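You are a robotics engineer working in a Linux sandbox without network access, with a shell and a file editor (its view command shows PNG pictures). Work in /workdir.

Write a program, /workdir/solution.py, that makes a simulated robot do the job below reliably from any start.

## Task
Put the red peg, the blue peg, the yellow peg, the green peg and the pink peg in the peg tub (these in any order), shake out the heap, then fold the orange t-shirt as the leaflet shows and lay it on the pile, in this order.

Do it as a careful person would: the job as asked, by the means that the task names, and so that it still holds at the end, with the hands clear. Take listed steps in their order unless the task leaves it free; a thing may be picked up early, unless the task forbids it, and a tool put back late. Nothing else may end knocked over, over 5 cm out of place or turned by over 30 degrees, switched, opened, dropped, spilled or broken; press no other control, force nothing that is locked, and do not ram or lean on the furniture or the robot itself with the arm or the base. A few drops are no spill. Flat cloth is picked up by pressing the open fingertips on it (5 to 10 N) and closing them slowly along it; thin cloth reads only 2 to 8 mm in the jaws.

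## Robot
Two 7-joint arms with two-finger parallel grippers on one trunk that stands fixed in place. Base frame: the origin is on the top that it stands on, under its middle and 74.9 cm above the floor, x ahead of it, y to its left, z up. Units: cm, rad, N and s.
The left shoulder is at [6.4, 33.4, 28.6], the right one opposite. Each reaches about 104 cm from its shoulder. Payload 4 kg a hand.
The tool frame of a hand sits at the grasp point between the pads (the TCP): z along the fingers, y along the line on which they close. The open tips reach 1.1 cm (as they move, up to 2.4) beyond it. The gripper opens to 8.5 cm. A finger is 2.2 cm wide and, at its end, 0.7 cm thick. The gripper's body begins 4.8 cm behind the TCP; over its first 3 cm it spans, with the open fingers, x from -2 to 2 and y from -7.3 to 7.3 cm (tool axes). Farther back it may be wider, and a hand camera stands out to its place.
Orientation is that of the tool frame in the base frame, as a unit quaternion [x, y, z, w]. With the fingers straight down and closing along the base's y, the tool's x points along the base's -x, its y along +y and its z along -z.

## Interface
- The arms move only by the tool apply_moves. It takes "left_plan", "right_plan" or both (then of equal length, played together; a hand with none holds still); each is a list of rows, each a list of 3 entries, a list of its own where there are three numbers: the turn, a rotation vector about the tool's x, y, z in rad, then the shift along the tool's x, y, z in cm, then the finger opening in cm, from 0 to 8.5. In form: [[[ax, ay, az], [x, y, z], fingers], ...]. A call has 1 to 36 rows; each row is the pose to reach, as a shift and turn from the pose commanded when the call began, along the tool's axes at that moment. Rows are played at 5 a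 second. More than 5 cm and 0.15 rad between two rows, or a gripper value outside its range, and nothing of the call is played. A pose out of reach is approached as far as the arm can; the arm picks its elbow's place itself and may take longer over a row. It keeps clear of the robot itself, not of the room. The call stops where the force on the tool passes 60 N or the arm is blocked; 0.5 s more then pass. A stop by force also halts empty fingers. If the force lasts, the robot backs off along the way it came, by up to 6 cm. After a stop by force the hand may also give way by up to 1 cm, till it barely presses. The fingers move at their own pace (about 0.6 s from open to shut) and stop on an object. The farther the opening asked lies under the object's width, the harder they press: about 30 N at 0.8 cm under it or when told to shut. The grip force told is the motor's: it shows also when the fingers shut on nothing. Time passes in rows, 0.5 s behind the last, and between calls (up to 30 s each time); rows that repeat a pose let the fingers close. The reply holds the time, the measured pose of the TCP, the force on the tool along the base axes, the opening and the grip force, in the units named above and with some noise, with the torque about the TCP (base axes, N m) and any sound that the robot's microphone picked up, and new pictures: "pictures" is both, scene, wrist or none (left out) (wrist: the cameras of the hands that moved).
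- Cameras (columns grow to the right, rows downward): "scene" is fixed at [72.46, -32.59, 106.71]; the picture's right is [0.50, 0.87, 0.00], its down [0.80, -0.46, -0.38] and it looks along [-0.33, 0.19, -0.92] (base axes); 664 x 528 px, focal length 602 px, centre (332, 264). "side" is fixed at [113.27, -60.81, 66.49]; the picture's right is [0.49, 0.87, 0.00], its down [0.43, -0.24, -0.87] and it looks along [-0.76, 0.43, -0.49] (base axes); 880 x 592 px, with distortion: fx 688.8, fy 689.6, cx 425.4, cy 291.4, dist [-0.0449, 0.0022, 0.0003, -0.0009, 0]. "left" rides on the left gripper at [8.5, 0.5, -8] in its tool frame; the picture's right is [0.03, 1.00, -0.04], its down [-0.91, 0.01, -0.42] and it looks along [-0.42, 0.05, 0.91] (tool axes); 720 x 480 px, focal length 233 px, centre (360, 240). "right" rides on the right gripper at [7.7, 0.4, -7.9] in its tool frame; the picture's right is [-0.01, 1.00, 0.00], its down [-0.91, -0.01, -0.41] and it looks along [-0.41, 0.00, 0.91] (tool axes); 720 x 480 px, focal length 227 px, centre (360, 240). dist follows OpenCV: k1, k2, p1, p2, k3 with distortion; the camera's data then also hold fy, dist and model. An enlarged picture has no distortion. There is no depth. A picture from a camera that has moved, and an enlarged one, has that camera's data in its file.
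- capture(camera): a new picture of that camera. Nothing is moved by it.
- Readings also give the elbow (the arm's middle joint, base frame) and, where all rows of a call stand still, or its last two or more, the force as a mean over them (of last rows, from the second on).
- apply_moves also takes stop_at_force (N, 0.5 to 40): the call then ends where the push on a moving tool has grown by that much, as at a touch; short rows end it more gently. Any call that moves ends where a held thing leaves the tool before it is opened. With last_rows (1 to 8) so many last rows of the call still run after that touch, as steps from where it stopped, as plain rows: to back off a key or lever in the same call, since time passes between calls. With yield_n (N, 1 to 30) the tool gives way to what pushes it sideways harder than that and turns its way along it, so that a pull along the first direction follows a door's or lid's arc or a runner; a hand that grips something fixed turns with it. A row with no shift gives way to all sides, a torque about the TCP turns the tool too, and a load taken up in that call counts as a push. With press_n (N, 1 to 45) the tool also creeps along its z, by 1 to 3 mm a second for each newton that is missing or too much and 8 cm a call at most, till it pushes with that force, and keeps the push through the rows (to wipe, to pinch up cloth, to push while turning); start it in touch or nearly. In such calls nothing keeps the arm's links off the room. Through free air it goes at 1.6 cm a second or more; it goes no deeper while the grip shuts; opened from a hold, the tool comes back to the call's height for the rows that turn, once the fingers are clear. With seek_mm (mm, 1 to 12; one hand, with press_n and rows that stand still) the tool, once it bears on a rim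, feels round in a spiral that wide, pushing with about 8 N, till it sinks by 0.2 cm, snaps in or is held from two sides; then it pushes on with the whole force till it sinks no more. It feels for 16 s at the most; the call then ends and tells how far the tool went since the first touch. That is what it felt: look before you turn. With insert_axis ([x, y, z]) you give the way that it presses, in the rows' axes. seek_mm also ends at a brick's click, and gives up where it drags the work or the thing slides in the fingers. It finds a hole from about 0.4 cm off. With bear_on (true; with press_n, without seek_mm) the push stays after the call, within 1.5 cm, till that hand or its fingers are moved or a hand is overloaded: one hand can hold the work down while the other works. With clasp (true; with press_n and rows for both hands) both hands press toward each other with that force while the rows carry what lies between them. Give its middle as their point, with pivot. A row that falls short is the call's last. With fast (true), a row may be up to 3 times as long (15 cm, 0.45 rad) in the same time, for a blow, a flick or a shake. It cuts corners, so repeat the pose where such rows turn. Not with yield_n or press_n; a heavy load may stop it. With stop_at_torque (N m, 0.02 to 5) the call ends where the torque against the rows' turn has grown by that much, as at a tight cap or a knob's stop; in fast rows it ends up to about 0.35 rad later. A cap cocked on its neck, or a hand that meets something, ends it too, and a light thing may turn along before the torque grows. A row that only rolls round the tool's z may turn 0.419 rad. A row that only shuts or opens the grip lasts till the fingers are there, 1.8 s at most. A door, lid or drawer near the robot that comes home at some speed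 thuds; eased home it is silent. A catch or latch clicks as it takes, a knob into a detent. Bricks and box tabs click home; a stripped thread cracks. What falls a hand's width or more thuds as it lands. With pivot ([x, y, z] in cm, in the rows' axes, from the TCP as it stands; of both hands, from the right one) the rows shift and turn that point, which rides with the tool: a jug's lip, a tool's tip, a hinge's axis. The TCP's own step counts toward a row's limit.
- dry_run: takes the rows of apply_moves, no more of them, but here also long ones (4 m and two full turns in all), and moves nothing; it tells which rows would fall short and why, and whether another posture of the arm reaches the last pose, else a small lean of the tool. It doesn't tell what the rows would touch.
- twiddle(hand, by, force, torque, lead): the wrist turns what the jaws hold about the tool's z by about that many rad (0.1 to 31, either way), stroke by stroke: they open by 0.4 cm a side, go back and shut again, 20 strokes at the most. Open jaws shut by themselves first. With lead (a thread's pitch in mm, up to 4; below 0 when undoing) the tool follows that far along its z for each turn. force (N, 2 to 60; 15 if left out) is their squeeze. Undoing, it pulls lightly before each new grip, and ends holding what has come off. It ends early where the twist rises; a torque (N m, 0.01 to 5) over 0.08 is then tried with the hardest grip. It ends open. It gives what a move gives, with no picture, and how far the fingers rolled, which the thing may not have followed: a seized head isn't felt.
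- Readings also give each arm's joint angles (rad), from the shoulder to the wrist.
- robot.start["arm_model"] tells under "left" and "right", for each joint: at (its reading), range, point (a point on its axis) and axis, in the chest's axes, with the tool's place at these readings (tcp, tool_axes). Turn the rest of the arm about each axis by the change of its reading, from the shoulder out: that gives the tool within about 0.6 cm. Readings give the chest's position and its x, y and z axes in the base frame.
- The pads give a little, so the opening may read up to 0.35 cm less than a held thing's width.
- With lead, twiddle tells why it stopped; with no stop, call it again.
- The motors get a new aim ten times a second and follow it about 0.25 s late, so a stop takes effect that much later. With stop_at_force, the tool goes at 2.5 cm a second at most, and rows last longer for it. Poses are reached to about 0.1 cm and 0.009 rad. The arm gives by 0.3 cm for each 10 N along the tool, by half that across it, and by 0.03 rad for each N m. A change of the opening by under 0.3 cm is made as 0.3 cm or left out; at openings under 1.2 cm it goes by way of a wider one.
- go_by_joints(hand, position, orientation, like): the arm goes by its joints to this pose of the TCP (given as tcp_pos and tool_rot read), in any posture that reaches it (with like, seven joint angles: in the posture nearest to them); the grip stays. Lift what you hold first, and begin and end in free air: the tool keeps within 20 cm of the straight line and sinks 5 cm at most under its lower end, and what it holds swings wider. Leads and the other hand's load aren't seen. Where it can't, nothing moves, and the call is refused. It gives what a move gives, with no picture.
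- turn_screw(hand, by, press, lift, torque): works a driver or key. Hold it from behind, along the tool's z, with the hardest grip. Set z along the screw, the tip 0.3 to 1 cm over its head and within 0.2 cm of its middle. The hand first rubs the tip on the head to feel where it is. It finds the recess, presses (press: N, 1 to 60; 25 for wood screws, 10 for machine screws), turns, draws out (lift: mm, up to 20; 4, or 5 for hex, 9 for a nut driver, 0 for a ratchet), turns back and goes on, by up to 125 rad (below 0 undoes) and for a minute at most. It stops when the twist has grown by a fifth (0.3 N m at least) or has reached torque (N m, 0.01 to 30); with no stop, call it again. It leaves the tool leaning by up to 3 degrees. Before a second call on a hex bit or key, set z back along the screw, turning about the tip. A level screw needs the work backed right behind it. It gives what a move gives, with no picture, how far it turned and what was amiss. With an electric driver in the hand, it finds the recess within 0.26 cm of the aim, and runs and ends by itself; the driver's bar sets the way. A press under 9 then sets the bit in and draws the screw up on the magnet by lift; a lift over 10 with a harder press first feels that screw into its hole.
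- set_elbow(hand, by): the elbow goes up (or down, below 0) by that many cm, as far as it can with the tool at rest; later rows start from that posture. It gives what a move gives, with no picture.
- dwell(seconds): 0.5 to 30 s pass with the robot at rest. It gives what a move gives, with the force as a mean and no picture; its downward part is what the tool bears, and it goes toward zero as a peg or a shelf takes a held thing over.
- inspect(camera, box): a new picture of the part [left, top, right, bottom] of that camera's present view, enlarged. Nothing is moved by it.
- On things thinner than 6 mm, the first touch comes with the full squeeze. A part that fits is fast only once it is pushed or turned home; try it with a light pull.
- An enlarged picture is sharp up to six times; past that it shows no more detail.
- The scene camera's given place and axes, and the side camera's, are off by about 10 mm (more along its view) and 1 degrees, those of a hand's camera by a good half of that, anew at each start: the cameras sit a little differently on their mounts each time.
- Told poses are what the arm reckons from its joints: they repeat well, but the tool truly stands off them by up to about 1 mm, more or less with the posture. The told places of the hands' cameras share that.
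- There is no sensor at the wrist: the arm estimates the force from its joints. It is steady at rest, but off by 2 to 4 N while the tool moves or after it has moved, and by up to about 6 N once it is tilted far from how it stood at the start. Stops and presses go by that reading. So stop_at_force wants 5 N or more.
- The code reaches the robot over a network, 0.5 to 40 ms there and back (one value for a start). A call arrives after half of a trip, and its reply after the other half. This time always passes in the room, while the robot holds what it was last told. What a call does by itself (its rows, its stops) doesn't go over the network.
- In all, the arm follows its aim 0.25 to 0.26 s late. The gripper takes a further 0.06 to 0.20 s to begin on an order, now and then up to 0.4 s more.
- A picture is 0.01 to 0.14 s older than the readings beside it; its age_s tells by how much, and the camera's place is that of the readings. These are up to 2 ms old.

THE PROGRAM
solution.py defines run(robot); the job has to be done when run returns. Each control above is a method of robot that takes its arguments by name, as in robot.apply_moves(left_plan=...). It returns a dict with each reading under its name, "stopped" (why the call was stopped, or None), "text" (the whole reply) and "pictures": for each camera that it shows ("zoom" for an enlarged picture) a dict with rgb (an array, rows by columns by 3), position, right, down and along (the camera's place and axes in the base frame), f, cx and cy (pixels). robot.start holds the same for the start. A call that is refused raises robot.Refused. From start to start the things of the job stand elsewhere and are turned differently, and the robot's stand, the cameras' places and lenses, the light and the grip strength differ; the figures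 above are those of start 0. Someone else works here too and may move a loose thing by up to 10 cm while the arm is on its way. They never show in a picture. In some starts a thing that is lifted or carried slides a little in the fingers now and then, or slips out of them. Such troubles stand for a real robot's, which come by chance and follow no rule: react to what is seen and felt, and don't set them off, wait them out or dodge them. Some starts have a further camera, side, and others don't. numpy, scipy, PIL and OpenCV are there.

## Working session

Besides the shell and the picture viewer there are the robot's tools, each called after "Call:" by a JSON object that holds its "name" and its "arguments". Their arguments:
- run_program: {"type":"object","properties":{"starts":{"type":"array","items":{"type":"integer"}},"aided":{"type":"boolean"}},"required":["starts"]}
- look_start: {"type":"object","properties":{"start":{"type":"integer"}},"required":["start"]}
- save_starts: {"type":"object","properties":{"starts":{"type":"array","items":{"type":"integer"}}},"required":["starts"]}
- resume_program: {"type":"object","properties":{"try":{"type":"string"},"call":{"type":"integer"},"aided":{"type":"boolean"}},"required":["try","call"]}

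Start 0 reads:
t: 0.0
left_tcp_pos: [45.51, -6.65, 36.41]
left_tool_rot: [0.0, 1.0, -0.001, 0.001]
left_wrist_force: [0.0, 0.0, 0.0]
left_moment: [0.0, 0.0, 0.0]
left_opening: 8.51
left_grasp_force: 0.0
left_joint angles: [0.757, 0.635, -0.07, 0.782, 0.042, 1.724, 2.334]
left_elbow: [24.51, 16.3, 62.49]
right_tcp_pos: [41.25, -55.44, 27.4]
right_tool_rot: [0.0, 1.0, 0.0, 0.0]
right_wrist_force: [0.0, 0.0, 0.0]
right_moment: [0.0, 0.0, 0.0]
right_opening: 8.51
right_grasp_force: 0.0
right_joint angles: [-0.202, 0.307, 0.492, 1.632, -0.152, 1.241, -2.416]
right_elbow: [18.6, -36.18, 68.6]
chest position: [-0.0, 0.01, 28.58]
chest axes: [[1.0, 0.0002, 0.0], [-0.0002, 1.0, 0.0], [0.0, 0.0, 1.0]]
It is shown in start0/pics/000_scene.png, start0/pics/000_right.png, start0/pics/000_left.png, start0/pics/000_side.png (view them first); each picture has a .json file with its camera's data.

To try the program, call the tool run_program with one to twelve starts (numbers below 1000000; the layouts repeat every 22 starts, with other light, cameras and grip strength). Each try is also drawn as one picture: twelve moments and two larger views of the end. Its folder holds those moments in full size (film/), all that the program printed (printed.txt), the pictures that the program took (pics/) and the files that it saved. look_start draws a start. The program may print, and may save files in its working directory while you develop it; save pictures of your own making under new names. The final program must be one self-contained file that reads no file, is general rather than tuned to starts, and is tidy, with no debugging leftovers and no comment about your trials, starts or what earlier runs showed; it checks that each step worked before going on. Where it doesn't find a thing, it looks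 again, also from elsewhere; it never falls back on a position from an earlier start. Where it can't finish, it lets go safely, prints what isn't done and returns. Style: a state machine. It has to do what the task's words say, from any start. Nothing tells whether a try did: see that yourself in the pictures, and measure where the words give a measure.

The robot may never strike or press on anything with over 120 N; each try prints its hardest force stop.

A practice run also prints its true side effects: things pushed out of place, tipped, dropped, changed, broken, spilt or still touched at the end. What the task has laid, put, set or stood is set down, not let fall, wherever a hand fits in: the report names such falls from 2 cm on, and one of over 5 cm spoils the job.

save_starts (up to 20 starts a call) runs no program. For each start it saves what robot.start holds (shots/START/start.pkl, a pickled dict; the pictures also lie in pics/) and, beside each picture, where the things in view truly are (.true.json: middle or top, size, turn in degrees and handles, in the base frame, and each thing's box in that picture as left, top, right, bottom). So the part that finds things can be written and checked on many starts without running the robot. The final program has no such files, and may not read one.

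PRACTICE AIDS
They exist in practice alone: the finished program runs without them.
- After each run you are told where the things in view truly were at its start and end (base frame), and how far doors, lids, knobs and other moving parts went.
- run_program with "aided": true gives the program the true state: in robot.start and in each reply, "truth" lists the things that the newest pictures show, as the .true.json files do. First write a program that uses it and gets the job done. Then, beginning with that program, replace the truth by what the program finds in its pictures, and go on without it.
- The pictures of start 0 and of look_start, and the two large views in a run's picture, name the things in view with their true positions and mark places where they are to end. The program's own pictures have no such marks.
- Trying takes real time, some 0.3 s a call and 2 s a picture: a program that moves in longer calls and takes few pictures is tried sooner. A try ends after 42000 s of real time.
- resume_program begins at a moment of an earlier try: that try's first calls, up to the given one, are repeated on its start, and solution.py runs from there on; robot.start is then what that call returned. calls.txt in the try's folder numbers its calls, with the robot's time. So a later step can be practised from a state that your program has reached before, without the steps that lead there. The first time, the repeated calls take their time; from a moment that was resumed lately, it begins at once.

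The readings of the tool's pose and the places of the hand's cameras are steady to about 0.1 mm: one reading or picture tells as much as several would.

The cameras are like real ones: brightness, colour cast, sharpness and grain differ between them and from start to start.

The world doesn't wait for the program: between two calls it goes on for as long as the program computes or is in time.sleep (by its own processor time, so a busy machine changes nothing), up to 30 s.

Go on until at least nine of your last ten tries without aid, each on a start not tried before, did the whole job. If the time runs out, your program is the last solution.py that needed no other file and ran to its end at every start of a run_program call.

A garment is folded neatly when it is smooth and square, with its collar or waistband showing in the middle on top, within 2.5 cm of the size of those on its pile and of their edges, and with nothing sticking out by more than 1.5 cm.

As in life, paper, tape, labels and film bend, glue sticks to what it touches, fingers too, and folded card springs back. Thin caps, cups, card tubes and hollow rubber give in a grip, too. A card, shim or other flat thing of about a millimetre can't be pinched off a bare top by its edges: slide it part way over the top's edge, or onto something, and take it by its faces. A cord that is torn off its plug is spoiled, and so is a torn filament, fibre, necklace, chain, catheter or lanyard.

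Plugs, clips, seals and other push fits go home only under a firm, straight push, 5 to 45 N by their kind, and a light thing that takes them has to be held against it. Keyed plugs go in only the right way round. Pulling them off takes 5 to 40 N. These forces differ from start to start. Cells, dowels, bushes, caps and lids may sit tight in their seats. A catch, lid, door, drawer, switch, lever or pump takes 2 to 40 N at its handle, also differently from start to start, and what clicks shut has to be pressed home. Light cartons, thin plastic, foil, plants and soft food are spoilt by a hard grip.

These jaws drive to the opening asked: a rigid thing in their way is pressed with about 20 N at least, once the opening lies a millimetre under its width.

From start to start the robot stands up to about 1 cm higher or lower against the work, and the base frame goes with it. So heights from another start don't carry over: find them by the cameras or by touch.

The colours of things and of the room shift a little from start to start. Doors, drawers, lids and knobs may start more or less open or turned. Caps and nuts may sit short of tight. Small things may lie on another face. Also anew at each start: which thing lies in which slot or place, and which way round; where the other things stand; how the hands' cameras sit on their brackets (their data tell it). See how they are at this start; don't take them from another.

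```bash
cd /workdir; ls -laR . | head -60; cat start0/pics/*.json; nproc; free -g; python3 -V
```

```text
.:
total 16
drwxr-xr-x  4 agent agent 4096 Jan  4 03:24 .
drwxr-xr-x 22 root  root  4096 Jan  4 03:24 ..
drwxr-xr-x  2 agent agent 4096 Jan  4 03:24 pics
drwxr-xr-x  3 agent agent 4096 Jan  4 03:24 start0

./pics:
total 8
drwxr-xr-x 2 agent agent 4096 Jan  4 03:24 .
drwxr-xr-x 4 agent agent 4096 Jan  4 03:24 ..

./start0:
total 12
drwxr-xr-x 3 agent agent 4096 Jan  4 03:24 .
drwxr-xr-x 4 agent agent 4096 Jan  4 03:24 ..
drwxr-xr-x 2 agent agent 4096 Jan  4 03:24 pics

./start0/pics:
total 2192
drwxr-xr-x 2 agent agent   4096 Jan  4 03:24 .
drwxr-xr-x 3 agent agent   4096 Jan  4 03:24 ..
-rw-r--r-- 1 agent agent    192 Jan  1  1970 000_left.json
-rw-r--r-- 1 agent agent 494891 Jan  1  1970 000_left.png
-rw-r--r-- 1 agent agent    193 Jan  1  1970 000_right.json
-rw-r--r-- 1 agent agent 469280 Jan  1  1970 000_right.png
-rw-r--r-- 1 agent agent    196 Jan  1  1970 000_scene.json
-rw-r--r-- 1 agent agent 520758 Jan  1  1970 000_scene.png
-rw-r--r-- 1 agent agent    275 Jan  1  1970 000_side.json
-rw-r--r-- 1 agent agent 727291 Jan  1  1970 000_side.png
{"position": [36.88, -6.14, 44.32], "right": [-0.0342, 0.9988, 0.0368], "down": [0.905, 0.0153, 0.425], "along": [0.4239, 0.0478, -0.9045], "f": 232.7, "cx": 360.0, "cy": 240.0, "age_s": 0.08}{"position": [33.45, -54.98, 35.19], "right": [0.0104, 1.0, 0.0016], "down": [0.9109, -0.0101, 0.4126], "along": [0.4126, -0.0027, -0.911], "f": 226.9, "cx": 360.0, "cy": 240.0, "age_s": 0.087}{"position": [72.46, -32.59, 106.71], "right": [0.4995, 0.8663, 0.0], "down": [0.8008, -0.4617, -0.3815], "along": [-0.3305, 0.1906, -0.9244], "f": 602.4, "cx": 332.0, "cy": 264.0, "age_s": 0.071}{"position": [113.27, -60.81, 66.49], "right":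 [0.4939, 0.8695, 0.0], "down": [0.4271, -0.2426, -0.8711], "along": [-0.7574, 0.4302, -0.4912], "f": 688.8, "cx": 425.4, "cy": 291.4, "fy": 689.6, "dist": [-0.0449, 0.0022, 0.0003, -0.0009, 0], "model": "radial", "age_s": 0.089}2
               total        used        free      shared  buff/cache   available
Mem:               3           0           3           0           0           3
Swap:              0           0           0
Python 3.13.15
```

View /workdir/start0/pics/000_scene.png

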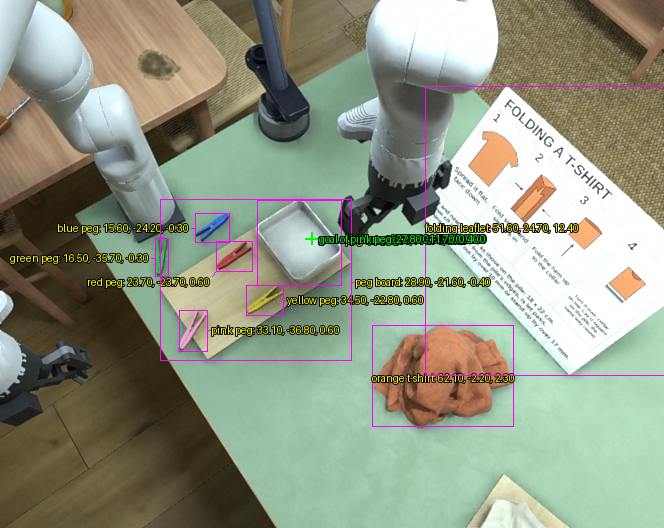

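View /workdir/start0/pics/000_side.png

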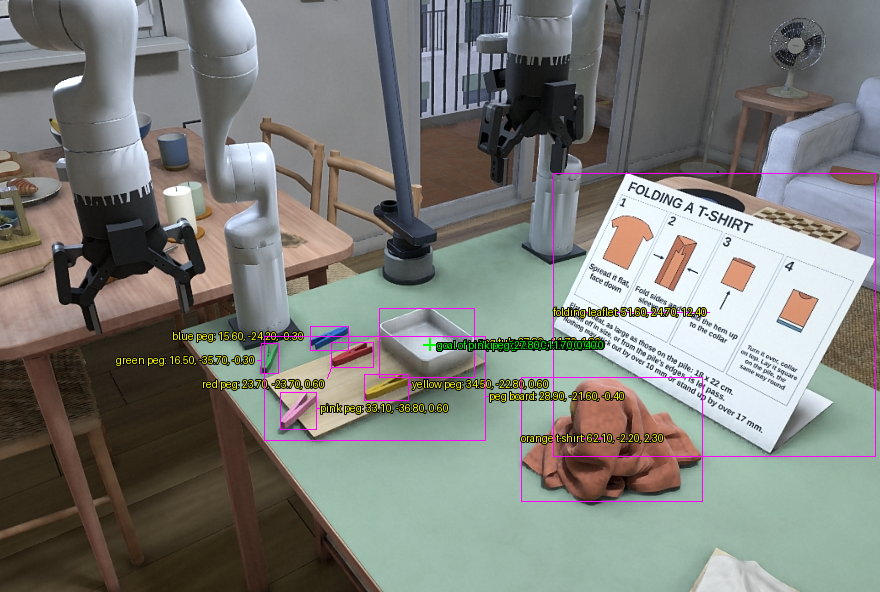

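View /workdir/start0/pics/000_left.png

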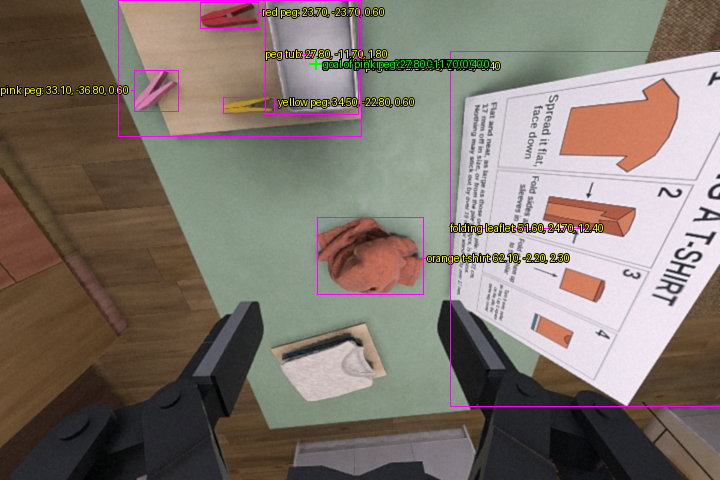

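View /workdir/start0/pics/000_right.png

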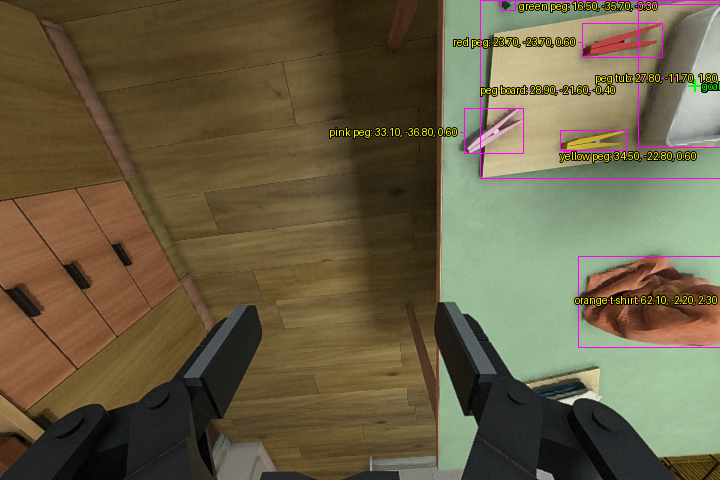

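Call:
{"name": "save_starts", "arguments": {"starts": [0,1,2,3,4,5,6,7,8,9,10,11,12,13,14,15,16,17,18,19]}}

```text
shots/0: start.pkl, pics/000_scene.true.json, pics/000_right.true.json, pics/000_left.true.json, pics/000_side.true.json
shots/1: start.pkl, pics/000_scene.true.json, pics/000_right.true.json, pics/000_left.true.json, pics/000_side.true.json
shots/2: start.pkl, pics/000_scene.true.json, pics/000_right.true.json, pics/000_left.true.json, pics/000_side.true.json
shots/3: start.pkl, pics/000_scene.true.json, pics/000_right.true.json, pics/000_left.true.json, pics/000_side.true.json
shots/4: start.pkl, pics/000_scene.true.json, pics/000_right.true.json, pics/000_left.true.json, pics/000_side.true.json
shots/5: start.pkl, pics/000_scene.true.json, pics/000_right.true.json, pics/000_left.true.json, pics/000_side.true.json
shots/6: start.pkl, pics/000_scene.true.json, pics/000_right.true.json, pics/000_left.true.json, pics/000_side.true.json
shots/7: start.pkl, pics/000_scene.true.json, pics/000_right.true.json, pics/000_left.true.json, pics/000_side.true.json
shots/8: start.pkl, pics/000_scene.true.json, pics/000_right.true.json, pics/000_left.true.json, pics/000_side.true.json
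shots/9: start.pkl, pics/000_scene.true.json, pics/000_right.true.json, pics/000_left.true.json, pics/000_side.true.json
shots/10: start.pkl, pics/000_scene.true.json, pics/000_right.true.json, pics/000_left.true.json, pics/000_side.true.json
shots/11: start.pkl, pics/000_scene.true.json, pics/000_right.true.json, pics/000_left.true.json, pics/000_side.true.json
shots/12: start.pkl, pics/000_scene.true.json, pics/000_right.true.json, pics/000_left.true.json, pics/000_side.true.json
shots/13: start.pkl, pics/000_scene.true.json, pics/000_right.true.json, pics/000_left.true.json, pics/000_side.true.json
shots/14: start.pkl, pics/000_scene.true.json, pics/000_right.true.json, pics/000_left.true.json, pics/000_side.true.json
shots/15: start.pkl, pics/000_scene.true.json, pics/000_right.true.json, pics/000_left.true.json, pics/000_side.true.json
shots/16: start.pkl, pics/000_scene.true.json, pics/000_right.true.json, pics/000_left.true.json, pics/000_side.true.json
shots/17: start.pkl, pics/000_scene.true.json, pics/000_right.true.json, pics/000_left.true.json, pics/000_side.true.json
shots/18: start.pkl, pics/000_scene.true.json, pics/000_right.true.json, pics/000_left.true.json, pics/000_side.true.json
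shots/19: start.pkl, pics/000_scene.true.json, pics/000_right.true.json, pics/000_left.true.json, pics/000_side.true.json
```

Call:
{"name": "save_starts", "arguments": {"starts": [20,21,22,23,24,25,26,27,28,29,30,31,32,33,34,35,36,37,38,39]}}

```text
shots/20: start.pkl, pics/000_scene.true.json, pics/000_right.true.json, pics/000_left.true.json, pics/000_side.true.json
shots/21: start.pkl, pics/000_scene.true.json, pics/000_right.true.json, pics/000_left.true.json, pics/000_side.true.json
shots/22: start.pkl, pics/000_scene.true.json, pics/000_right.true.json, pics/000_left.true.json, pics/000_side.true.json
shots/23: start.pkl, pics/000_scene.true.json, pics/000_right.true.json, pics/000_left.true.json, pics/000_side.true.json
shots/24: start.pkl, pics/000_scene.true.json, pics/000_right.true.json, pics/000_left.true.json, pics/000_side.true.json
shots/25: start.pkl, pics/000_scene.true.json, pics/000_right.true.json, pics/000_left.true.json, pics/000_side.true.json
shots/26: start.pkl, pics/000_scene.true.json, pics/000_right.true.json, pics/000_left.true.json, pics/000_side.true.json
shots/27: start.pkl, pics/000_scene.true.json, pics/000_right.true.json, pics/000_left.true.json, pics/000_side.true.json
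shots/28: start.pkl, pics/000_scene.true.json, pics/000_right.true.json, pics/000_left.true.json, pics/000_side.true.json
shots/29: start.pkl, pics/000_scene.true.json, pics/000_right.true.json, pics/000_left.true.json, pics/000_side.true.json
shots/30: start.pkl, pics/000_scene.true.json, pics/000_right.true.json, pics/000_left.true.json, pics/000_side.true.json
shots/31: start.pkl, pics/000_scene.true.json, pics/000_right.true.json, pics/000_left.true.json, pics/000_side.true.json
shots/32: start.pkl, pics/000_scene.true.json, pics/000_right.true.json, pics/000_left.true.json, pics/000_side.true.json
shots/33: start.pkl, pics/000_scene.true.json, pics/000_right.true.json, pics/000_left.true.json, pics/000_side.true.json
shots/34: start.pkl, pics/000_scene.true.json, pics/000_right.true.json, pics/000_left.true.json, pics/000_side.true.json
shots/35: start.pkl, pics/000_scene.true.json, pics/000_right.true.json, pics/000_left.true.json, pics/000_side.true.json
shots/36: start.pkl, pics/000_scene.true.json, pics/000_right.true.json, pics/000_left.true.json, pics/000_side.true.json
shots/37: start.pkl, pics/000_scene.true.json, pics/000_right.true.json, pics/000_left.true.json, pics/000_side.true.json
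shots/38: start.pkl, pics/000_scene.true.json, pics/000_right.true.json, pics/000_left.true.json, pics/000_side.true.json
shots/39: start.pkl, pics/000_scene.true.json, pics/000_right.true.json, pics/000_left.true.json, pics/000_side.true.json
```

```bash
cd /workdir; ls -la shots/0 shots/0/pics; cat shots/0/pics/000_scene.true.json; echo; cat shots/0/pics/000_left.true.json; python3 -c "
import pickle
s=pickle.load(open('shots/0/start.pkl','rb'))
for k,v in s.items():
    if k=='pictures':
        for c,p in v.items(): print(c,{kk:(vv if kk!='rgb' else vv.shape) for kk,vv in p.items()})
    else: print(k,repr(v))
"; pip list 2>/dev/null; which gcc g++ cc clang
```

```text
shots/0:
total 4596
drwxr-xr-x  3 agent agent    4096 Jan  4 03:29 .
drwxr-xr-x 42 agent agent    4096 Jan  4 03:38 ..
drwxr-xr-x  2 agent agent    4096 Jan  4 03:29 pics
-rw-r--r--  1 agent agent 4693379 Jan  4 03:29 start.pkl

shots/0/pics:
total 2256
drwxr-xr-x 2 agent agent   4096 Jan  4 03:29 .
drwxr-xr-x 3 agent agent   4096 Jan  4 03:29 ..
-rw-r--r-- 1 agent agent    192 Jan  1  1970 000_left.json
-rw-r--r-- 1 agent agent 507845 Jan  1  1970 000_left.png
-rw-r--r-- 1 agent agent   1657 Jan  1  1970 000_left.true.json
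-rw-r--r-- 1 agent agent    193 Jan  1  1970 000_right.json
-rw-r--r-- 1 agent agent 485011 Jan  1  1970 000_right.png
-rw-r--r-- 1 agent agent   1658 Jan  1  1970 000_right.true.json
-rw-r--r-- 1 agent agent    196 Jan  1  1970 000_scene.json
-rw-r--r-- 1 agent agent 524951 Jan  1  1970 000_scene.png
-rw-r--r-- 1 agent agent   1724 Jan  1  1970 000_scene.true.json
-rw-r--r-- 1 agent agent    275 Jan  1  1970 000_side.json
-rw-r--r-- 1 agent agent 742243 Jan  1  1970 000_side.png
-rw-r--r-- 1 agent agent   1725 Jan  1  1970 000_side.true.json
{"time_s": 0.0, "things": [{"name": "red peg", "centre": [23.7, -23.7, 0.6], "size": [7.4, 1.9, 1.2], "yaw": 100.0, "tilt": 0, "foot_top_z": [0.0, 1.2], "box": [216, 241, 252, 271]}, {"name": "peg tub inside", "top": [27.8, -11.7, 0.4], "size": [13.2, 10.2], "yaw": 6.0}, {"name": "blue peg", "centre": [15.6, -24.2, -0.3], "size": [7.4, 1.9, 1.2], "yaw": -77.0, "tilt": 0, "foot_top_z": [-0.9, 0.3], "box": [195, 213, 229, 242]}, {"name": "yellow peg", "centre": [34.5, -22.8, 0.6], "size": [7.4, 1.9, 1.2], "yaw": 97.0, "tilt": 0, "foot_top_z": [0.0, 1.2], "box": [246, 285, 283, 315]}, {"name": "green peg", "centre": [16.5, -35.7, -0.3], "size": [7.4, 1.9, 1.2], "yaw": 150.0, "tilt": 0, "foot_top_z": [-0.9, 0.3], "box": [155, 238, 168, 276]}, {"name": "pink peg", "centre": [33.1, -36.8, 0.6], "size": [7.4, 1.9, 1.2], "yaw": 125.0, "tilt": 0, "foot_top_z": [0.0, 1.2], "box": [179, 310, 207, 351]}, {"name": "orange t-shirt", "centre": [62.1, -2.2, 2.3], "corners": [[60.8, 8.6, -0.7], [57.2, -13.4, -0.5], [62.9, -13.5, -0.5], [69.8, 8.0, 0.0]], "top_z": 10.2, "own_corners": [[66.6, -8.8, -0.7], [62.1, -3.0, -0.7], [68.0, 7.1, -0.8], [58.3, -10.8, -0.8]], "lies_open": 0.21, "neck": [59.8, 6.2, -0.4], "box": [372, 325, 513, 426]}, {"name": "peg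 tub", "centre": [27.8, -11.7, 1.8], "size": [14.0, 11.0, 3.6], "yaw": 6.0, "tilt": 0, "foot_top_z": [0.0, 3.6], "box": [257, 200, 341, 285]}, {"name": "folding leaflet", "centre": [51.6, 24.7, 12.4], "size": [42.0, 19.3, 26.5], "yaw": 7.0, "tilt": 0, "foot_top_z": [-0.9, 25.7], "box": [425, 86, 664, 375]}, {"name": "peg board", "centre": [28.9, -21.6, -0.4], "size": [17.0, 32.0, 0.9], "yaw": 6.0, "tilt": 0, "foot_top_z": [-0.9, 0.0], "box": [160, 199, 351, 360]}]}
{"time_s": 0.0, "things": [{"name": "red peg", "centre": [23.7, -23.7, 0.6], "size": [7.4, 1.9, 1.2], "yaw": 100.0, "tilt": 0, "foot_top_z": [0.0, 1.2], "box": [200, 2, 258, 28]}, {"name": "peg tub inside", "top": [27.8, -11.7, 0.4], "size": [13.2, 10.2], "yaw": 6.0}, {"name": "blue peg", "centre": [15.6, -24.2, -0.3], "size": [7.4, 1.9, 1.2], "yaw": -77.0, "tilt": 0, "foot_top_z": [-0.9, 0.3]}, {"name": "yellow peg", "centre": [34.5, -22.8, 0.6], "size": [7.4, 1.9, 1.2], "yaw": 97.0, "tilt": 0, "foot_top_z": [0.0, 1.2], "box": [223, 97, 274, 113]}, {"name": "green peg", "centre": [16.5, -35.7, -0.3], "size": [7.4, 1.9, 1.2], "yaw": 150.0, "tilt": 0, "foot_top_z": [-0.9, 0.3]}, {"name": "pink peg", "centre": [33.1, -36.8, 0.6], "size": [7.4, 1.9, 1.2], "yaw": 125.0, "tilt": 0, "foot_top_z": [0.0, 1.2], "box": [134, 70, 178, 111]}, {"name": "orange t-shirt", "centre": [62.1, -2.2, 2.3], "corners": [[60.8, 8.6, -0.7], [57.2, -13.4, -0.5], [62.9, -13.5, -0.5], [69.8, 8.0, 0.0]], "top_z": 10.2, "own_corners": [[66.6, -8.8, -0.7], [62.1, -3.0, -0.7], [68.0, 7.1, -0.8], [58.3, -10.8, -0.8]], "lies_open": 0.21, "neck": [59.8, 6.2, -0.4], "box": [317, 217, 423, 294]}, {"name": "peg tub", "centre": [27.8, -11.7, 1.8], "size": [14.0, 11.0, 3.6], "yaw": 6.0, "tilt": 0, "foot_top_z": [0.0, 3.6], "box": [265, 0, 358, 114]},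 {"name": "folding leaflet", "centre": [51.6, 24.7, 12.4], "size": [42.0, 19.3, 26.5], "yaw": 7.0, "tilt": 0, "foot_top_z": [-0.9, 25.7], "box": [450, 51, 720, 406]}, {"name": "peg board", "centre": [28.9, -21.6, -0.4], "size": [17.0, 32.0, 0.9], "yaw": 6.0, "tilt": 0, "foot_top_z": [-0.9, 0.0], "box": [118, 0, 361, 136]}]}stopped None
text 't: 0.0\nleft_tcp_pos: [45.51, -6.65, 36.41]\nleft_tool_rot: [0.0, 1.0, -0.001, 0.001]\nleft_wrist_force: [0.0, 0.0, 0.0]\nleft_moment: [0.0, 0.0, 0.0]\nleft_opening: 8.51\nleft_grasp_force: 0.0\nleft_joint angles: [0.757, 0.635, -0.07, 0.782, 0.042, 1.724, 2.334]\nleft_elbow: [24.51, 16.3, 62.49]\nright_tcp_pos: [41.25, -55.44, 27.4]\nright_tool_rot: [0.0, 1.0, 0.0, 0.0]\nright_wrist_force: [0.0, 0.0, 0.0]\nright_moment: [0.0, 0.0, 0.0]\nright_opening: 8.51\nright_grasp_force: 0.0\nright_joint angles: [-0.202, 0.307, 0.492, 1.632, -0.152, 1.241, -2.416]\nright_elbow: [18.6, -36.18, 68.6]\nchest position: [-0.0, 0.01, 28.58]\nchest axes: [[1.0, 0.0002, 0.0], [-0.0002, 1.0, 0.0], [0.0, 0.0, 1.0]]'
t 0.0
left_tcp_pos [45.51, -6.65, 36.41]
left_tool_rot [0.0, 1.0, -0.001, 0.001]
left_wrist_force [0.0, 0.0, 0.0]
left_moment [0.0, 0.0, 0.0]
left_opening 8.51
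left_grasp_force 0.0
left_joint angles [0.757, 0.635, -0.07, 0.782, 0.042, 1.724, 2.334]
left_elbow [24.51, 16.3, 62.49]
right_tcp_pos [41.25, -55.44, 27.4]
right_tool_rot [0.0, 1.0, 0.0, 0.0]
right_wrist_force [0.0, 0.0, 0.0]
right_moment [0.0, 0.0, 0.0]
right_opening 8.51
right_grasp_force 0.0
right_joint angles [-0.202, 0.307, 0.492, 1.632, -0.152, 1.241, -2.416]
right_elbow [18.6, -36.18, 68.6]
chest position [-0.0, 0.01, 28.58]
chest axes [[1.0, 0.0002, 0.0], [-0.0002, 1.0, 0.0], [0.0, 0.0, 1.0]]
scene {'position': array([ 72.46, -32.59, 106.71]), 'right': array([0.4995, 0.8663, 0.    ]), 'down': array([ 0.8008, -0.4617, -0.3815]), 'along': array([-0.3305,  0.1906, -0.9244]), 'f': 602.4, 'cx': 332.0, 'cy': 264.0, 'age_s': 0.071, 'rgb': (528, 664, 3)}
right {'position': array([ 33.45, -54.98,  35.19]), 'right': array([0.0104, 1.    , 0.0016]), 'down': array([ 0.9109, -0.0101,  0.4126]), 'along': array([ 0.4126, -0.0027, -0.911 ]), 'f': 226.9, 'cx': 360.0, 'cy': 240.0, 'age_s': 0.087, 'rgb': (480, 720, 3)}
left {'position': array([36.88, -6.14, 44.32]), 'right': array([-0.0342,  0.9988,  0.0368]), 'down': array([0.905 , 0.0153, 0.425 ]), 'along': array([ 0.4239,  0.0478, -0.9045]), 'f': 232.7, 'cx': 360.0, 'cy': 240.0, 'age_s': 0.08, 'rgb': (480, 720, 3)}
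side {'position': array([113.27, -60.81,  66.49]), 'right': array([0.4939, 0.8695, 0.    ]), 'down': array([ 0.4271, -0.2426, -0.8711]), 'along': array([-0.7574,  0.4302, -0.4912]), 'f': 688.8, 'cx': 425.4, 'cy': 291.4, 'fy': 689.6, 'dist': array([-0.0449,  0.0022,  0.0003, -0.0009,  0.    ]), 'model': 'radial', 'age_s': 0.089, 'rgb': (592, 880, 3)}
arm_model {'left': {'at': [0.7573, 0.63513, -0.07016, 0.78156, 0.04189, 1.72456, 2.33438], 'range': [[-3.05433, 3.05433], [-2.19911, 2.19911], [-3.05433, 3.05433], [0.03491, 2.53073], [-3.05433, 3.05433], [-2.04204, 2.04204], [-3.05433, 3.05433]], 'point': [[6.0, 33.0, -12.83], [6.37, 33.39, 0.0], [15.88, 25.28, 16.94], [24.48, 16.27, 33.9], [38.26, 0.96, 37.15], [45.49, -6.62, 38.79], [45.49, -6.65, 22.04]], 'axis': [[0.0, 0.0, -1.0], [0.6869, 0.7267, 0.0], [0.4311, -0.4075, 0.805], [0.7263, 0.6862, -0.0416], [0.6832, -0.7137, 0.1546], [0.7224, 0.6915, -0.0001], [0.001, -0.0012, -1.0]], 'slides': [False, False, False, False, False, False, False], 'tcp': [45.5, -6.67, 7.84], 'tool_axes': [[-1.0, 0.0, -0.001], [0.0, 1.0, -0.0012], [0.001, -0.0012, -1.0]]}, 'right': {'at': [-0.20333, 0.30683, 0.49271, 1.63171, -0.15132, 1.2418, -2.41554], 'range': [[-3.05433, 3.05433], [-2.19911, 2.19911], [-3.05433, 3.05433], [0.03491, 2.53073], [-3.05433, 3.05433], [-2.04204, 2.04204], [-3.05433, 3.05433]], 'point': [[6.0, -33.0, -12.83], [5.89, -33.53, 0.0], [11.99, -35.43, 20.06], [18.61, -36.22, 40.02], [33.75, -48.82, 33.19], [41.26, -55.46, 29.76], [41.26, -55.45, 13.01]], 'axis': [[0.0, 0.0, 1.0], [0.2019, 0.9794, 0.0], [-0.2959, 0.061, -0.9533], [0.6195, 0.7719, -0.1429], [-0.7078, 0.628, 0.3236], [0.6636, 0.7481, -0.0003], [0.0006, -0.0001, 1.0]], 'slides': [False, False, False, False, False, False, False], 'tcp': [41.26, -55.44, -1.19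], 'tool_axes': [[-1.0, -0.0004, 0.0006], [-0.0004, 1.0, 0.0001], [-0.0006, 0.0001, -1.0]]}}which: no gcc in (/usr/local/sbin:/usr/local/bin:/usr/sbin:/usr/bin:/sbin:/bin)
which: no g++ in (/usr/local/sbin:/usr/local/bin:/usr/sbin:/usr/bin:/sbin:/bin)
which: no cc in (/usr/local/sbin:/usr/local/bin:/usr/sbin:/usr/bin:/sbin:/bin)
which: no clang in (/usr/local/sbin:/usr/local/bin:/usr/sbin:/usr/bin:/sbin:/bin)
```

```bash
cd /workdir; mkdir -p tools view; cat > tools/montage.py <<'E'
import sys, cv2, numpy as np
def montage(files, out, cols, scale=1.0, labels=None):
    ims=[]
    for i,f in enumerate(files):
        im=cv2.imread(f) if isinstance(f,str) else f.copy()
        if scale!=1: im=cv2.resize(im,None,fx=scale,fy=scale,interpolation=cv2.INTER_AREA)
        lab=labels[i] if labels else (f[-30:] if isinstance(f,str) else str(i))
        cv2.putText(im,str(lab),(4,16),0,0.5,(0,0,0),3);cv2.putText(im,str(lab),(4,16),0,0.5,(0,255,255),1)
        ims.append(im)
    h=max(i.shape[0] for i in ims);w=max(i.shape[1] for i in ims)
    rows=(len(ims)+cols-1)//cols
    M=np.zeros((rows*h,cols*w,3),np.uint8)
    for k,im in enumerate(ims):
        r,c=divmod(k,cols);M[r*h:r*h+im.shape[0],c*w:c*w+im.shape[1]]=im
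    cv2.imwrite(out,M)
if __name__=='__main__':
    montage(sys.argv[4:],sys.argv[1],int(sys.argv[2]),float(sys.argv[3]))
E
python3 tools/montage.py view/m1.png 4 0.7 $(for i in $(seq 0 11); do echo shots/$i/pics/000_scene.png; done)
python3 tools/montage.py view/m2.png 4 0.7 $(for i in $(seq 12 23); do echo shots/$i/pics/000_scene.png; done)
python3 - <<'E'
import json,pickle
for i in range(40):
    t={x['name']:x for c in ['left','right','side','scene'] for x in json.load(open(f'shots/{i}/pics/000_{c}.true.json'))['things']}
    s=pickle.load(open(f'shots/{i}/start.pkl','rb'))
    print(i,list(s['pictures']),s['left_tcp_pos'],s['right_tcp_pos'],s['pictures']['scene']['position'], s['chest position'])
    print('    ',' | '.join(f"{n}:{t[n]['centre']},{t[n].get('yaw')}" for n in ['peg tub','peg board','folding leaflet','orange t-shirt'] if n in t), [n for n in t if 'peg' not in n and n not in ('folding leaflet','orange t-shirt')])
E
python3 -c "
import importlib.metadata as m
for d in m.distributions(): print(d.metadata['Name'],d.version)"
```

```text
0 ['scene', 'right', 'left', 'side'] [45.51, -6.65, 36.41] [41.25, -55.44, 27.4] [ 72.46 -32.59 106.71] [-0.0, 0.01, 28.58]
     peg tub:[27.8, -11.7, 1.8],6.0 | peg board:[28.9, -21.6, -0.4],6.0 | folding leaflet:[51.6, 24.7, 12.4],7.0 | orange t-shirt:[62.1, -2.2, 2.3],None []
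1 ['scene', 'right', 'left', 'side'] [45.27, 7.99, 32.43] [35.97, -28.62, 33.36] [ 75.93 -11.34 138.57] [-0.01, -0.0, 28.58]
     peg tub:[17.0, -11.9, 2.6],92.0 | peg board:[27.0, -11.6, 0.4],92.0 | orange t-shirt:[5.4, 15.9, 3.1],None []
2 ['scene', 'right', 'left', 'side'] [45.9, 2.94, 36.97] [47.21, -41.27, 31.0] [ 45.28  -4.55 107.6 ] [-0.01, -0.0, 28.59]
     peg tub:[26.3, -4.5, 2.4],2.0 | folding leaflet:[42.3, 27.5, 13.0],6.0 | orange t-shirt:[53.8, 4.0, 2.9],None []
3 ['scene', 'right', 'left', 'side'] [45.97, -1.22, 36.67] [37.86, -55.89, 36.64] [ 74.45 -37.64 106.64] [0.01, 0.01, 28.58]
     peg tub:[27.5, -12.9, 2.1],5.0 | folding leaflet:[59.0, 23.3, 12.7],0.0 | orange t-shirt:[59.0, -1.0, 2.6],None []
4 ['scene', 'right', 'left', 'side'] [45.96, -1.71, 36.91] [37.62, -47.89, 34.7] [ 76.32 -35.4  110.12] [0.0, 0.01, 28.58]
     peg tub:[23.7, -8.9, 2.4],-3.0 | folding leaflet:[65.9, 23.3, 12.9],3.0 | orange t-shirt:[63.2, -1.9, 2.9],None []
5 ['scene', 'right', 'left', 'side'] [45.47, -6.66, 37.04] [42.88, -58.76, 26.84] [ 55.27 -38.55 110.67] [-0.01, 0.0, 28.6]
     peg tub:[26.7, -10.3, 2.6],7.0 | peg board:[27.8, -20.2, 0.3],7.0 | orange t-shirt:[56.9, 0.5, 3.0],None []
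6 ['scene', 'right', 'left', 'side'] [54.3, -2.02, 29.55] [38.32, -44.1, 33.14] [ 58.67 -26.12 111.32] [-0.01, 0.01, 28.57]
     peg tub:[23.5, -10.9, 2.7],2.0 | peg board:[24.0, -20.9, 0.4],2.0 | folding leaflet:[65.6, 23.1, 13.2],6.0 | orange t-shirt:[59.3, -3.8, 3.1],None ['folded cream t-shirt']
7 ['scene', 'right', 'left', 'side'] [45.73, -4.89, 37.13] [41.78, -58.48, 28.11] [ 63.44 -50.91 110.1 ] [-0.01, 0.01, 28.56]
     peg tub:[26.9, -13.6, 2.6],0.0 | folding leaflet:[62.5, 20.6, 13.2],3.0 | orange t-shirt:[59.7, -5.2, 3.1],None []
8 ['scene', 'right', 'left', 'side'] [45.15, 8.55, 30.63] [46.93, -45.23, 28.38] [ 51.42 -24.69 108.87] [-0.02, 0.01, 28.58]
     peg tub:[27.1, -3.7, 2.7],6.0 | peg board:[28.2, -13.7, 0.4],6.0 | folding leaflet:[51.0, 32.4, 13.2],0.0 | orange t-shirt:[64.5, 9.2, 3.1],None []
9 ['scene', 'right', 'left', 'side'] [45.68, -5.63, 36.64] [41.64, -49.84, 27.99] [ 50.24 -36.8  108.26] [0.0, 0.0, 28.57]
     peg tub:[23.5, -9.7, 2.1],1.0 | peg board:[23.8, -19.7, -0.1],1.0 | folding leaflet:[47.9, 28.4, 12.7],2.0 | orange t-shirt:[54.4, 3.8, 2.6],None []
10 ['scene', 'right', 'left', 'side'] [45.9, -1.89, 37.11] [45.41, -36.89, 31.76] [ 39.23 -58.52 139.01] [0.0, 0.01, 28.57]
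     peg tub:[23.5, -6.4, 2.6],10.0 | peg board:[25.2, -16.3, 0.4],10.0 | folding leaflet:[43.8, 28.2, 13.2],5.0 | orange t-shirt:[57.7, 4.0, 3.1],None []
11 ['scene', 'right', 'left', 'side'] [54.22, -4.1, 28.2] [48.87, -53.08, 32.82] [ 59.76 -10.05 110.46] [-0.0, 0.01, 28.58]
     peg tub:[24.8, -9.1, 2.6],3.0 | peg board:[25.2, -19.0, 0.3],3.0 | folding leaflet:[58.7, 27.9, 13.1],-3.0 | orange t-shirt:[61.8, 0.4, 3.0],None []
12 ['scene', 'right', 'left', 'side'] [45.87, -2.69, 37.0] [47.04, -48.14, 26.57] [ 77.91 -36.32 105.14] [-0.01, -0.02, 28.58]
     peg tub:[27.3, -12.1, 2.5],5.0 | peg board:[28.1, -22.1, 0.2],5.0 | folding leaflet:[56.2, 25.0, 13.0],1.0 | orange t-shirt:[58.2, -2.5, 2.9],None []
13 ['scene', 'right', 'left', 'side'] [45.94, 1.85, 37.15] [43.32, -40.54, 30.78] [ 66.12 -26.61 107.39] [0.0, -0.0, 28.58]
     peg tub:[24.8, -8.1, 2.6],-1.0 | peg board:[24.6, -18.1, 0.4],-1.0 | folding leaflet:[51.3, 25.2, 13.2],2.0 | orange t-shirt:[53.9, -0.2, 3.1],None []
14 ['scene', 'right', 'left', 'side'] [45.47, -6.81, 36.7] [39.3, -57.78, 36.72] [ 58.79 -26.98 108.09] [-0.01, -0.01, 28.57]
     peg board:[26.9, -21.3, 0.0],89.0 | orange t-shirt:[10.0, 15.5, 2.7],None []
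15 ['scene', 'right', 'left', 'side'] [45.95, -1.9, 36.73] [42.91, -57.88, 36.2] [ 73.07 -38.76 106.99] [-0.01, -0.01, 28.57]
     peg tub:[28.3, -10.6, 2.2],5.0 | peg board:[29.2, -20.6, -0.1],5.0 | folding leaflet:[52.4, 27.0, 12.7],11.0 | orange t-shirt:[65.0, 1.7, 2.6],None []
16 ['scene', 'right', 'left', 'side'] [42.51, 62.08, 26.53] [37.63, 0.75, 36.03] [  1.    54.65 110.9 ] [-0.0, -0.0, 28.59]
     peg tub:[41.1, 43.1, 1.7],-145.0 | peg board:[35.4, 51.3, -0.5],-145.0 | folding leaflet:[33.6, -5.3, 12.3],-130.0 | orange t-shirt:[14.3, 14.5, 2.2],None []
17 ['scene', 'right', 'left', 'side'] [45.92, -2.07, 37.18] [44.64, -50.41, 28.11] [ 43.54 -23.   117.65] [-0.01, 0.0, 28.58]
     peg board:[29.4, -17.3, 0.4],86.0 | orange t-shirt:[14.9, 16.5, 3.1],None []
18 ['scene', 'right', 'left', 'side'] [45.97, 1.44, 36.52] [41.16, -41.15, 30.28] [ 25.22 -40.66 105.88] [0.0, -0.01, 28.58]
     peg tub:[24.6, -10.0, 2.0],5.0 | peg board:[25.5, -20.0, -0.2],5.0 | folding leaflet:[49.3, 25.9, 12.6],0.0 | orange t-shirt:[57.8, 0.1, 2.5],None []
19 ['scene', 'right', 'left', 'side'] [45.97, -1.09, 36.57] [49.87, -45.17, 31.89] [ 55.02 -13.01 116.4 ] [-0.01, -0.0, 28.59]
     peg board:[29.2, -18.2, -0.2],89.0 | orange t-shirt:[13.1, 16.2, 2.5],None []
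20 ['scene', 'right', 'left', 'side'] [53.77, 7.78, 30.76] [49.28, -37.26, 27.29] [ 41.14  -1.63 114.86] [0.01, -0.0, 28.59]
     orange t-shirt:[30.9, 19.6, 2.1],None []
21 ['scene', 'right', 'left', 'side'] [45.89, -0.95, 36.89] [42.15, -62.34, 27.08] [ 76.02 -43.63 112.19] [-0.0, 0.01, 28.57]
     peg tub:[42.9, -37.7, 2.3],84.0 | peg board:[52.9, -38.7, 0.1],84.0 | folding leaflet:[16.3, 0.2, 12.9],83.0 | orange t-shirt:[37.7, -8.3, 2.8],None []
22 ['scene', 'right', 'left', 'side'] [45.55, -6.33, 36.4] [44.6, -53.5, 34.05] [ 69.56 -26.75 108.06] [0.01, 0.01, 28.56]
     peg tub:[27.8, -11.7, 1.8],6.0 | peg board:[28.9, -21.6, -0.4],6.0 | folding leaflet:[51.6, 24.7, 12.4],7.0 | orange t-shirt:[62.1, -2.2, 2.3],None []
23 ['scene', 'right', 'left', 'side'] [45.1, 9.08, 30.26] [51.21, -35.14, 30.4] [ 48.16 -18.75 112.35] [0.01, 0.0, 28.58]
     peg board:[27.0, -11.6, 0.4],92.0 | orange t-shirt:[5.4, 15.9, 3.1],None []
24 ['scene', 'right', 'left', 'side'] [45.93, -2.3, 36.99] [47.51, -40.19, 28.57] [ 57.47  -2.86 141.28] [-0.01, -0.01, 28.6]
     peg tub:[26.3, -4.5, 2.4],2.0 | peg board:[26.5, -14.5, 0.2],2.0 | folding leaflet:[42.3, 27.5, 13.0],6.0 | orange t-shirt:[53.8, 4.0, 2.9],None []
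25 ['scene', 'right', 'left', 'side'] [54.33, -0.02, 28.03] [43.16, -61.64, 29.18] [ 65.1  -50.47 143.26] [0.02, -0.0, 28.58]
     peg tub:[27.5, -12.9, 2.1],5.0 | peg board:[28.4, -22.8, -0.1],5.0 | folding leaflet:[59.0, 23.3, 12.7],0.0 | orange t-shirt:[59.0, -1.0, 2.6],None []
26 ['scene', 'right', 'left', 'side'] [45.98, -0.68, 36.23] [35.01, -47.43, 36.49] [ 77.74 -33.91 109.8 ] [0.01, -0.02, 28.57]
     peg tub:[23.7, -8.9, 2.4],-3.0 | folding leaflet:[65.9, 23.3, 12.9],3.0 | orange t-shirt:[63.2, -1.9, 2.9],None []
27 ['scene', 'right', 'left', 'side'] [53.78, -7.7, 28.75] [46.62, -59.0, 27.32] [ 52.2  -42.68 110.35] [0.01, 0.01, 28.6]
     peg tub:[26.7, -10.3, 2.6],6.0 | peg board:[27.8, -20.2, 0.3],6.0 | folding leaflet:[61.1, 25.6, 13.1],1.0 | orange t-shirt:[56.9, 0.5, 3.0],None []
28 ['scene', 'right', 'left', 'side'] [45.96, -0.14, 37.25] [47.55, -52.12, 29.0] [ 71.93 -30.37 109.95] [-0.01, 0.0, 28.57]
     peg tub:[23.5, -10.9, 2.7],2.0 | folding leaflet:[65.6, 23.1, 13.2],6.0 | orange t-shirt:[59.3, -3.8, 3.1],None []
29 ['scene', 'right', 'left', 'side'] [45.27, -8.07, 35.43] [39.22, -49.62, 36.61] [ 64.09 -42.03 111.9 ] [-0.0, -0.03, 28.57]
     peg tub:[26.9, -13.6, 2.6],0.0 | peg board:[26.9, -23.6, 0.3],0.0 | folding leaflet:[62.5, 20.6, 13.2],3.0 | orange t-shirt:[59.7, -5.2, 3.1],None []
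30 ['scene', 'right', 'left', 'side'] [45.92, 0.93, 37.2] [48.04, -33.56, 31.41] [ 28.85 -44.14 140.84] [0.01, -0.01, 28.59]
     peg tub:[27.1, -3.7, 2.7],6.0 | peg board:[28.2, -13.7, 0.4],6.0 | folding leaflet:[51.0, 32.4, 13.2],0.0 | orange t-shirt:[64.5, 9.2, 3.1],None []
31 ['scene', 'right', 'left', 'side'] [45.93, -1.97, 36.72] [41.82, -46.72, 28.33] [ 59.35 -47.18 103.51] [-0.01, 0.02, 28.58]
     peg tub:[23.5, -9.7, 2.1],1.0 | peg board:[23.8, -19.7, -0.1],1.0 | folding leaflet:[47.9, 28.4, 12.7],3.0 | orange t-shirt:[54.4, 3.8, 2.6],None []
32 ['scene', 'right', 'left', 'side'] [45.99, -1.54, 37.13] [41.44, -35.23, 33.13] [ 43.61 -27.57 109.67] [-0.01, -0.01, 28.58]
     peg tub:[23.5, -6.4, 2.6],10.0 | peg board:[25.2, -16.3, 0.4],10.0 | folding leaflet:[43.8, 28.2, 13.2],5.0 | orange t-shirt:[57.7, 4.0, 3.1],None []
33 ['scene', 'right', 'left', 'side'] [54.32, -0.33, 27.96] [44.48, -43.68, 29.02] [ 49.9  -34.25 111.05] [-0.02, -0.0, 28.59]
     peg tub:[24.8, -9.1, 2.6],3.0 | peg board:[25.2, -19.1, 0.3],3.0 | folding leaflet:[58.7, 27.9, 13.1],-3.0 | orange t-shirt:[61.8, 0.4, 3.0],None []
34 ['scene', 'right', 'left', 'side'] [46.03, 0.17, 36.66] [42.96, -45.74, 28.53] [ 59.04 -36.92 110.33] [-0.0, 0.02, 28.58]
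     peg tub:[27.3, -12.1, 2.5],5.0 | peg board:[28.1, -22.1, 0.2],5.0 | folding leaflet:[56.2, 25.0, 13.0],1.0 | orange t-shirt:[58.2, -2.5, 2.9],None []
35 ['scene', 'right', 'left', 'side'] [45.86, -3.58, 37.15] [51.67, -47.55, 31.72] [ 58.   -11.9  109.42] [-0.03, 0.0, 28.58]
     peg tub:[24.8, -8.1, 2.6],-1.0 | peg board:[24.6, -18.1, 0.4],-1.0 | folding leaflet:[51.3, 25.2, 13.2],2.0 | orange t-shirt:[53.9, -0.2, 3.1],None []
36 ['scene', 'right', 'left', 'side'] [54.31, -0.39, 28.51] [42.06, -46.97, 36.48] [ 36.98   6.73 110.35] [-0.01, -0.0, 28.59]
     peg board:[26.9, -21.3, 0.0],89.0 | orange t-shirt:[10.0, 15.5, 2.7],None []
37 ['scene', 'right', 'left', 'side'] [54.33, 0.04, 28.4] [45.3, -58.73, 30.23] [ 63.74 -44.81 108.2 ] [-0.01, 0.01, 28.58]
     peg tub:[28.3, -10.6, 2.2],5.0 | peg board:[29.2, -20.6, -0.1],5.0 | folding leaflet:[52.4, 27.0, 12.7],11.0 | orange t-shirt:[65.0, 1.7, 2.6],None []
38 ['scene', 'right', 'left', 'side'] [16.99, 66.26, 33.82] [37.43, 3.83, 33.92] [ 20.8   76.38 105.77] [0.01, -0.01, 28.58]
     peg board:[35.4, 51.3, -0.5],-145.0 | folding leaflet:[33.6, -5.3, 12.3],-130.0 | orange t-shirt:[14.3, 14.5, 2.2],None []
39 ['scene', 'right', 'left', 'side'] [54.21, 4.34, 30.14] [44.96, -43.75, 36.78] [ 42.79  -7.64 116.34] [-0.01, 0.0, 28.57]
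     peg board:[29.3, -17.4, 0.4],86.0 | orange t-shirt:[14.9, 16.5, 3.1],None []
opencv-python-headless 4.12.0.88
PyOpenGL 3.1.10
scipy 1.16.1
pillow 12.3.0
fsspec 2024.12.0
numpy 2.3.5
absl-py 2.2.2
glfw 2.10.0
mujoco 3.10.0
etils 1.12.0
typing_extensions 4.15.0
importlib_resources 6.4.4
zipp 3.21.0
```

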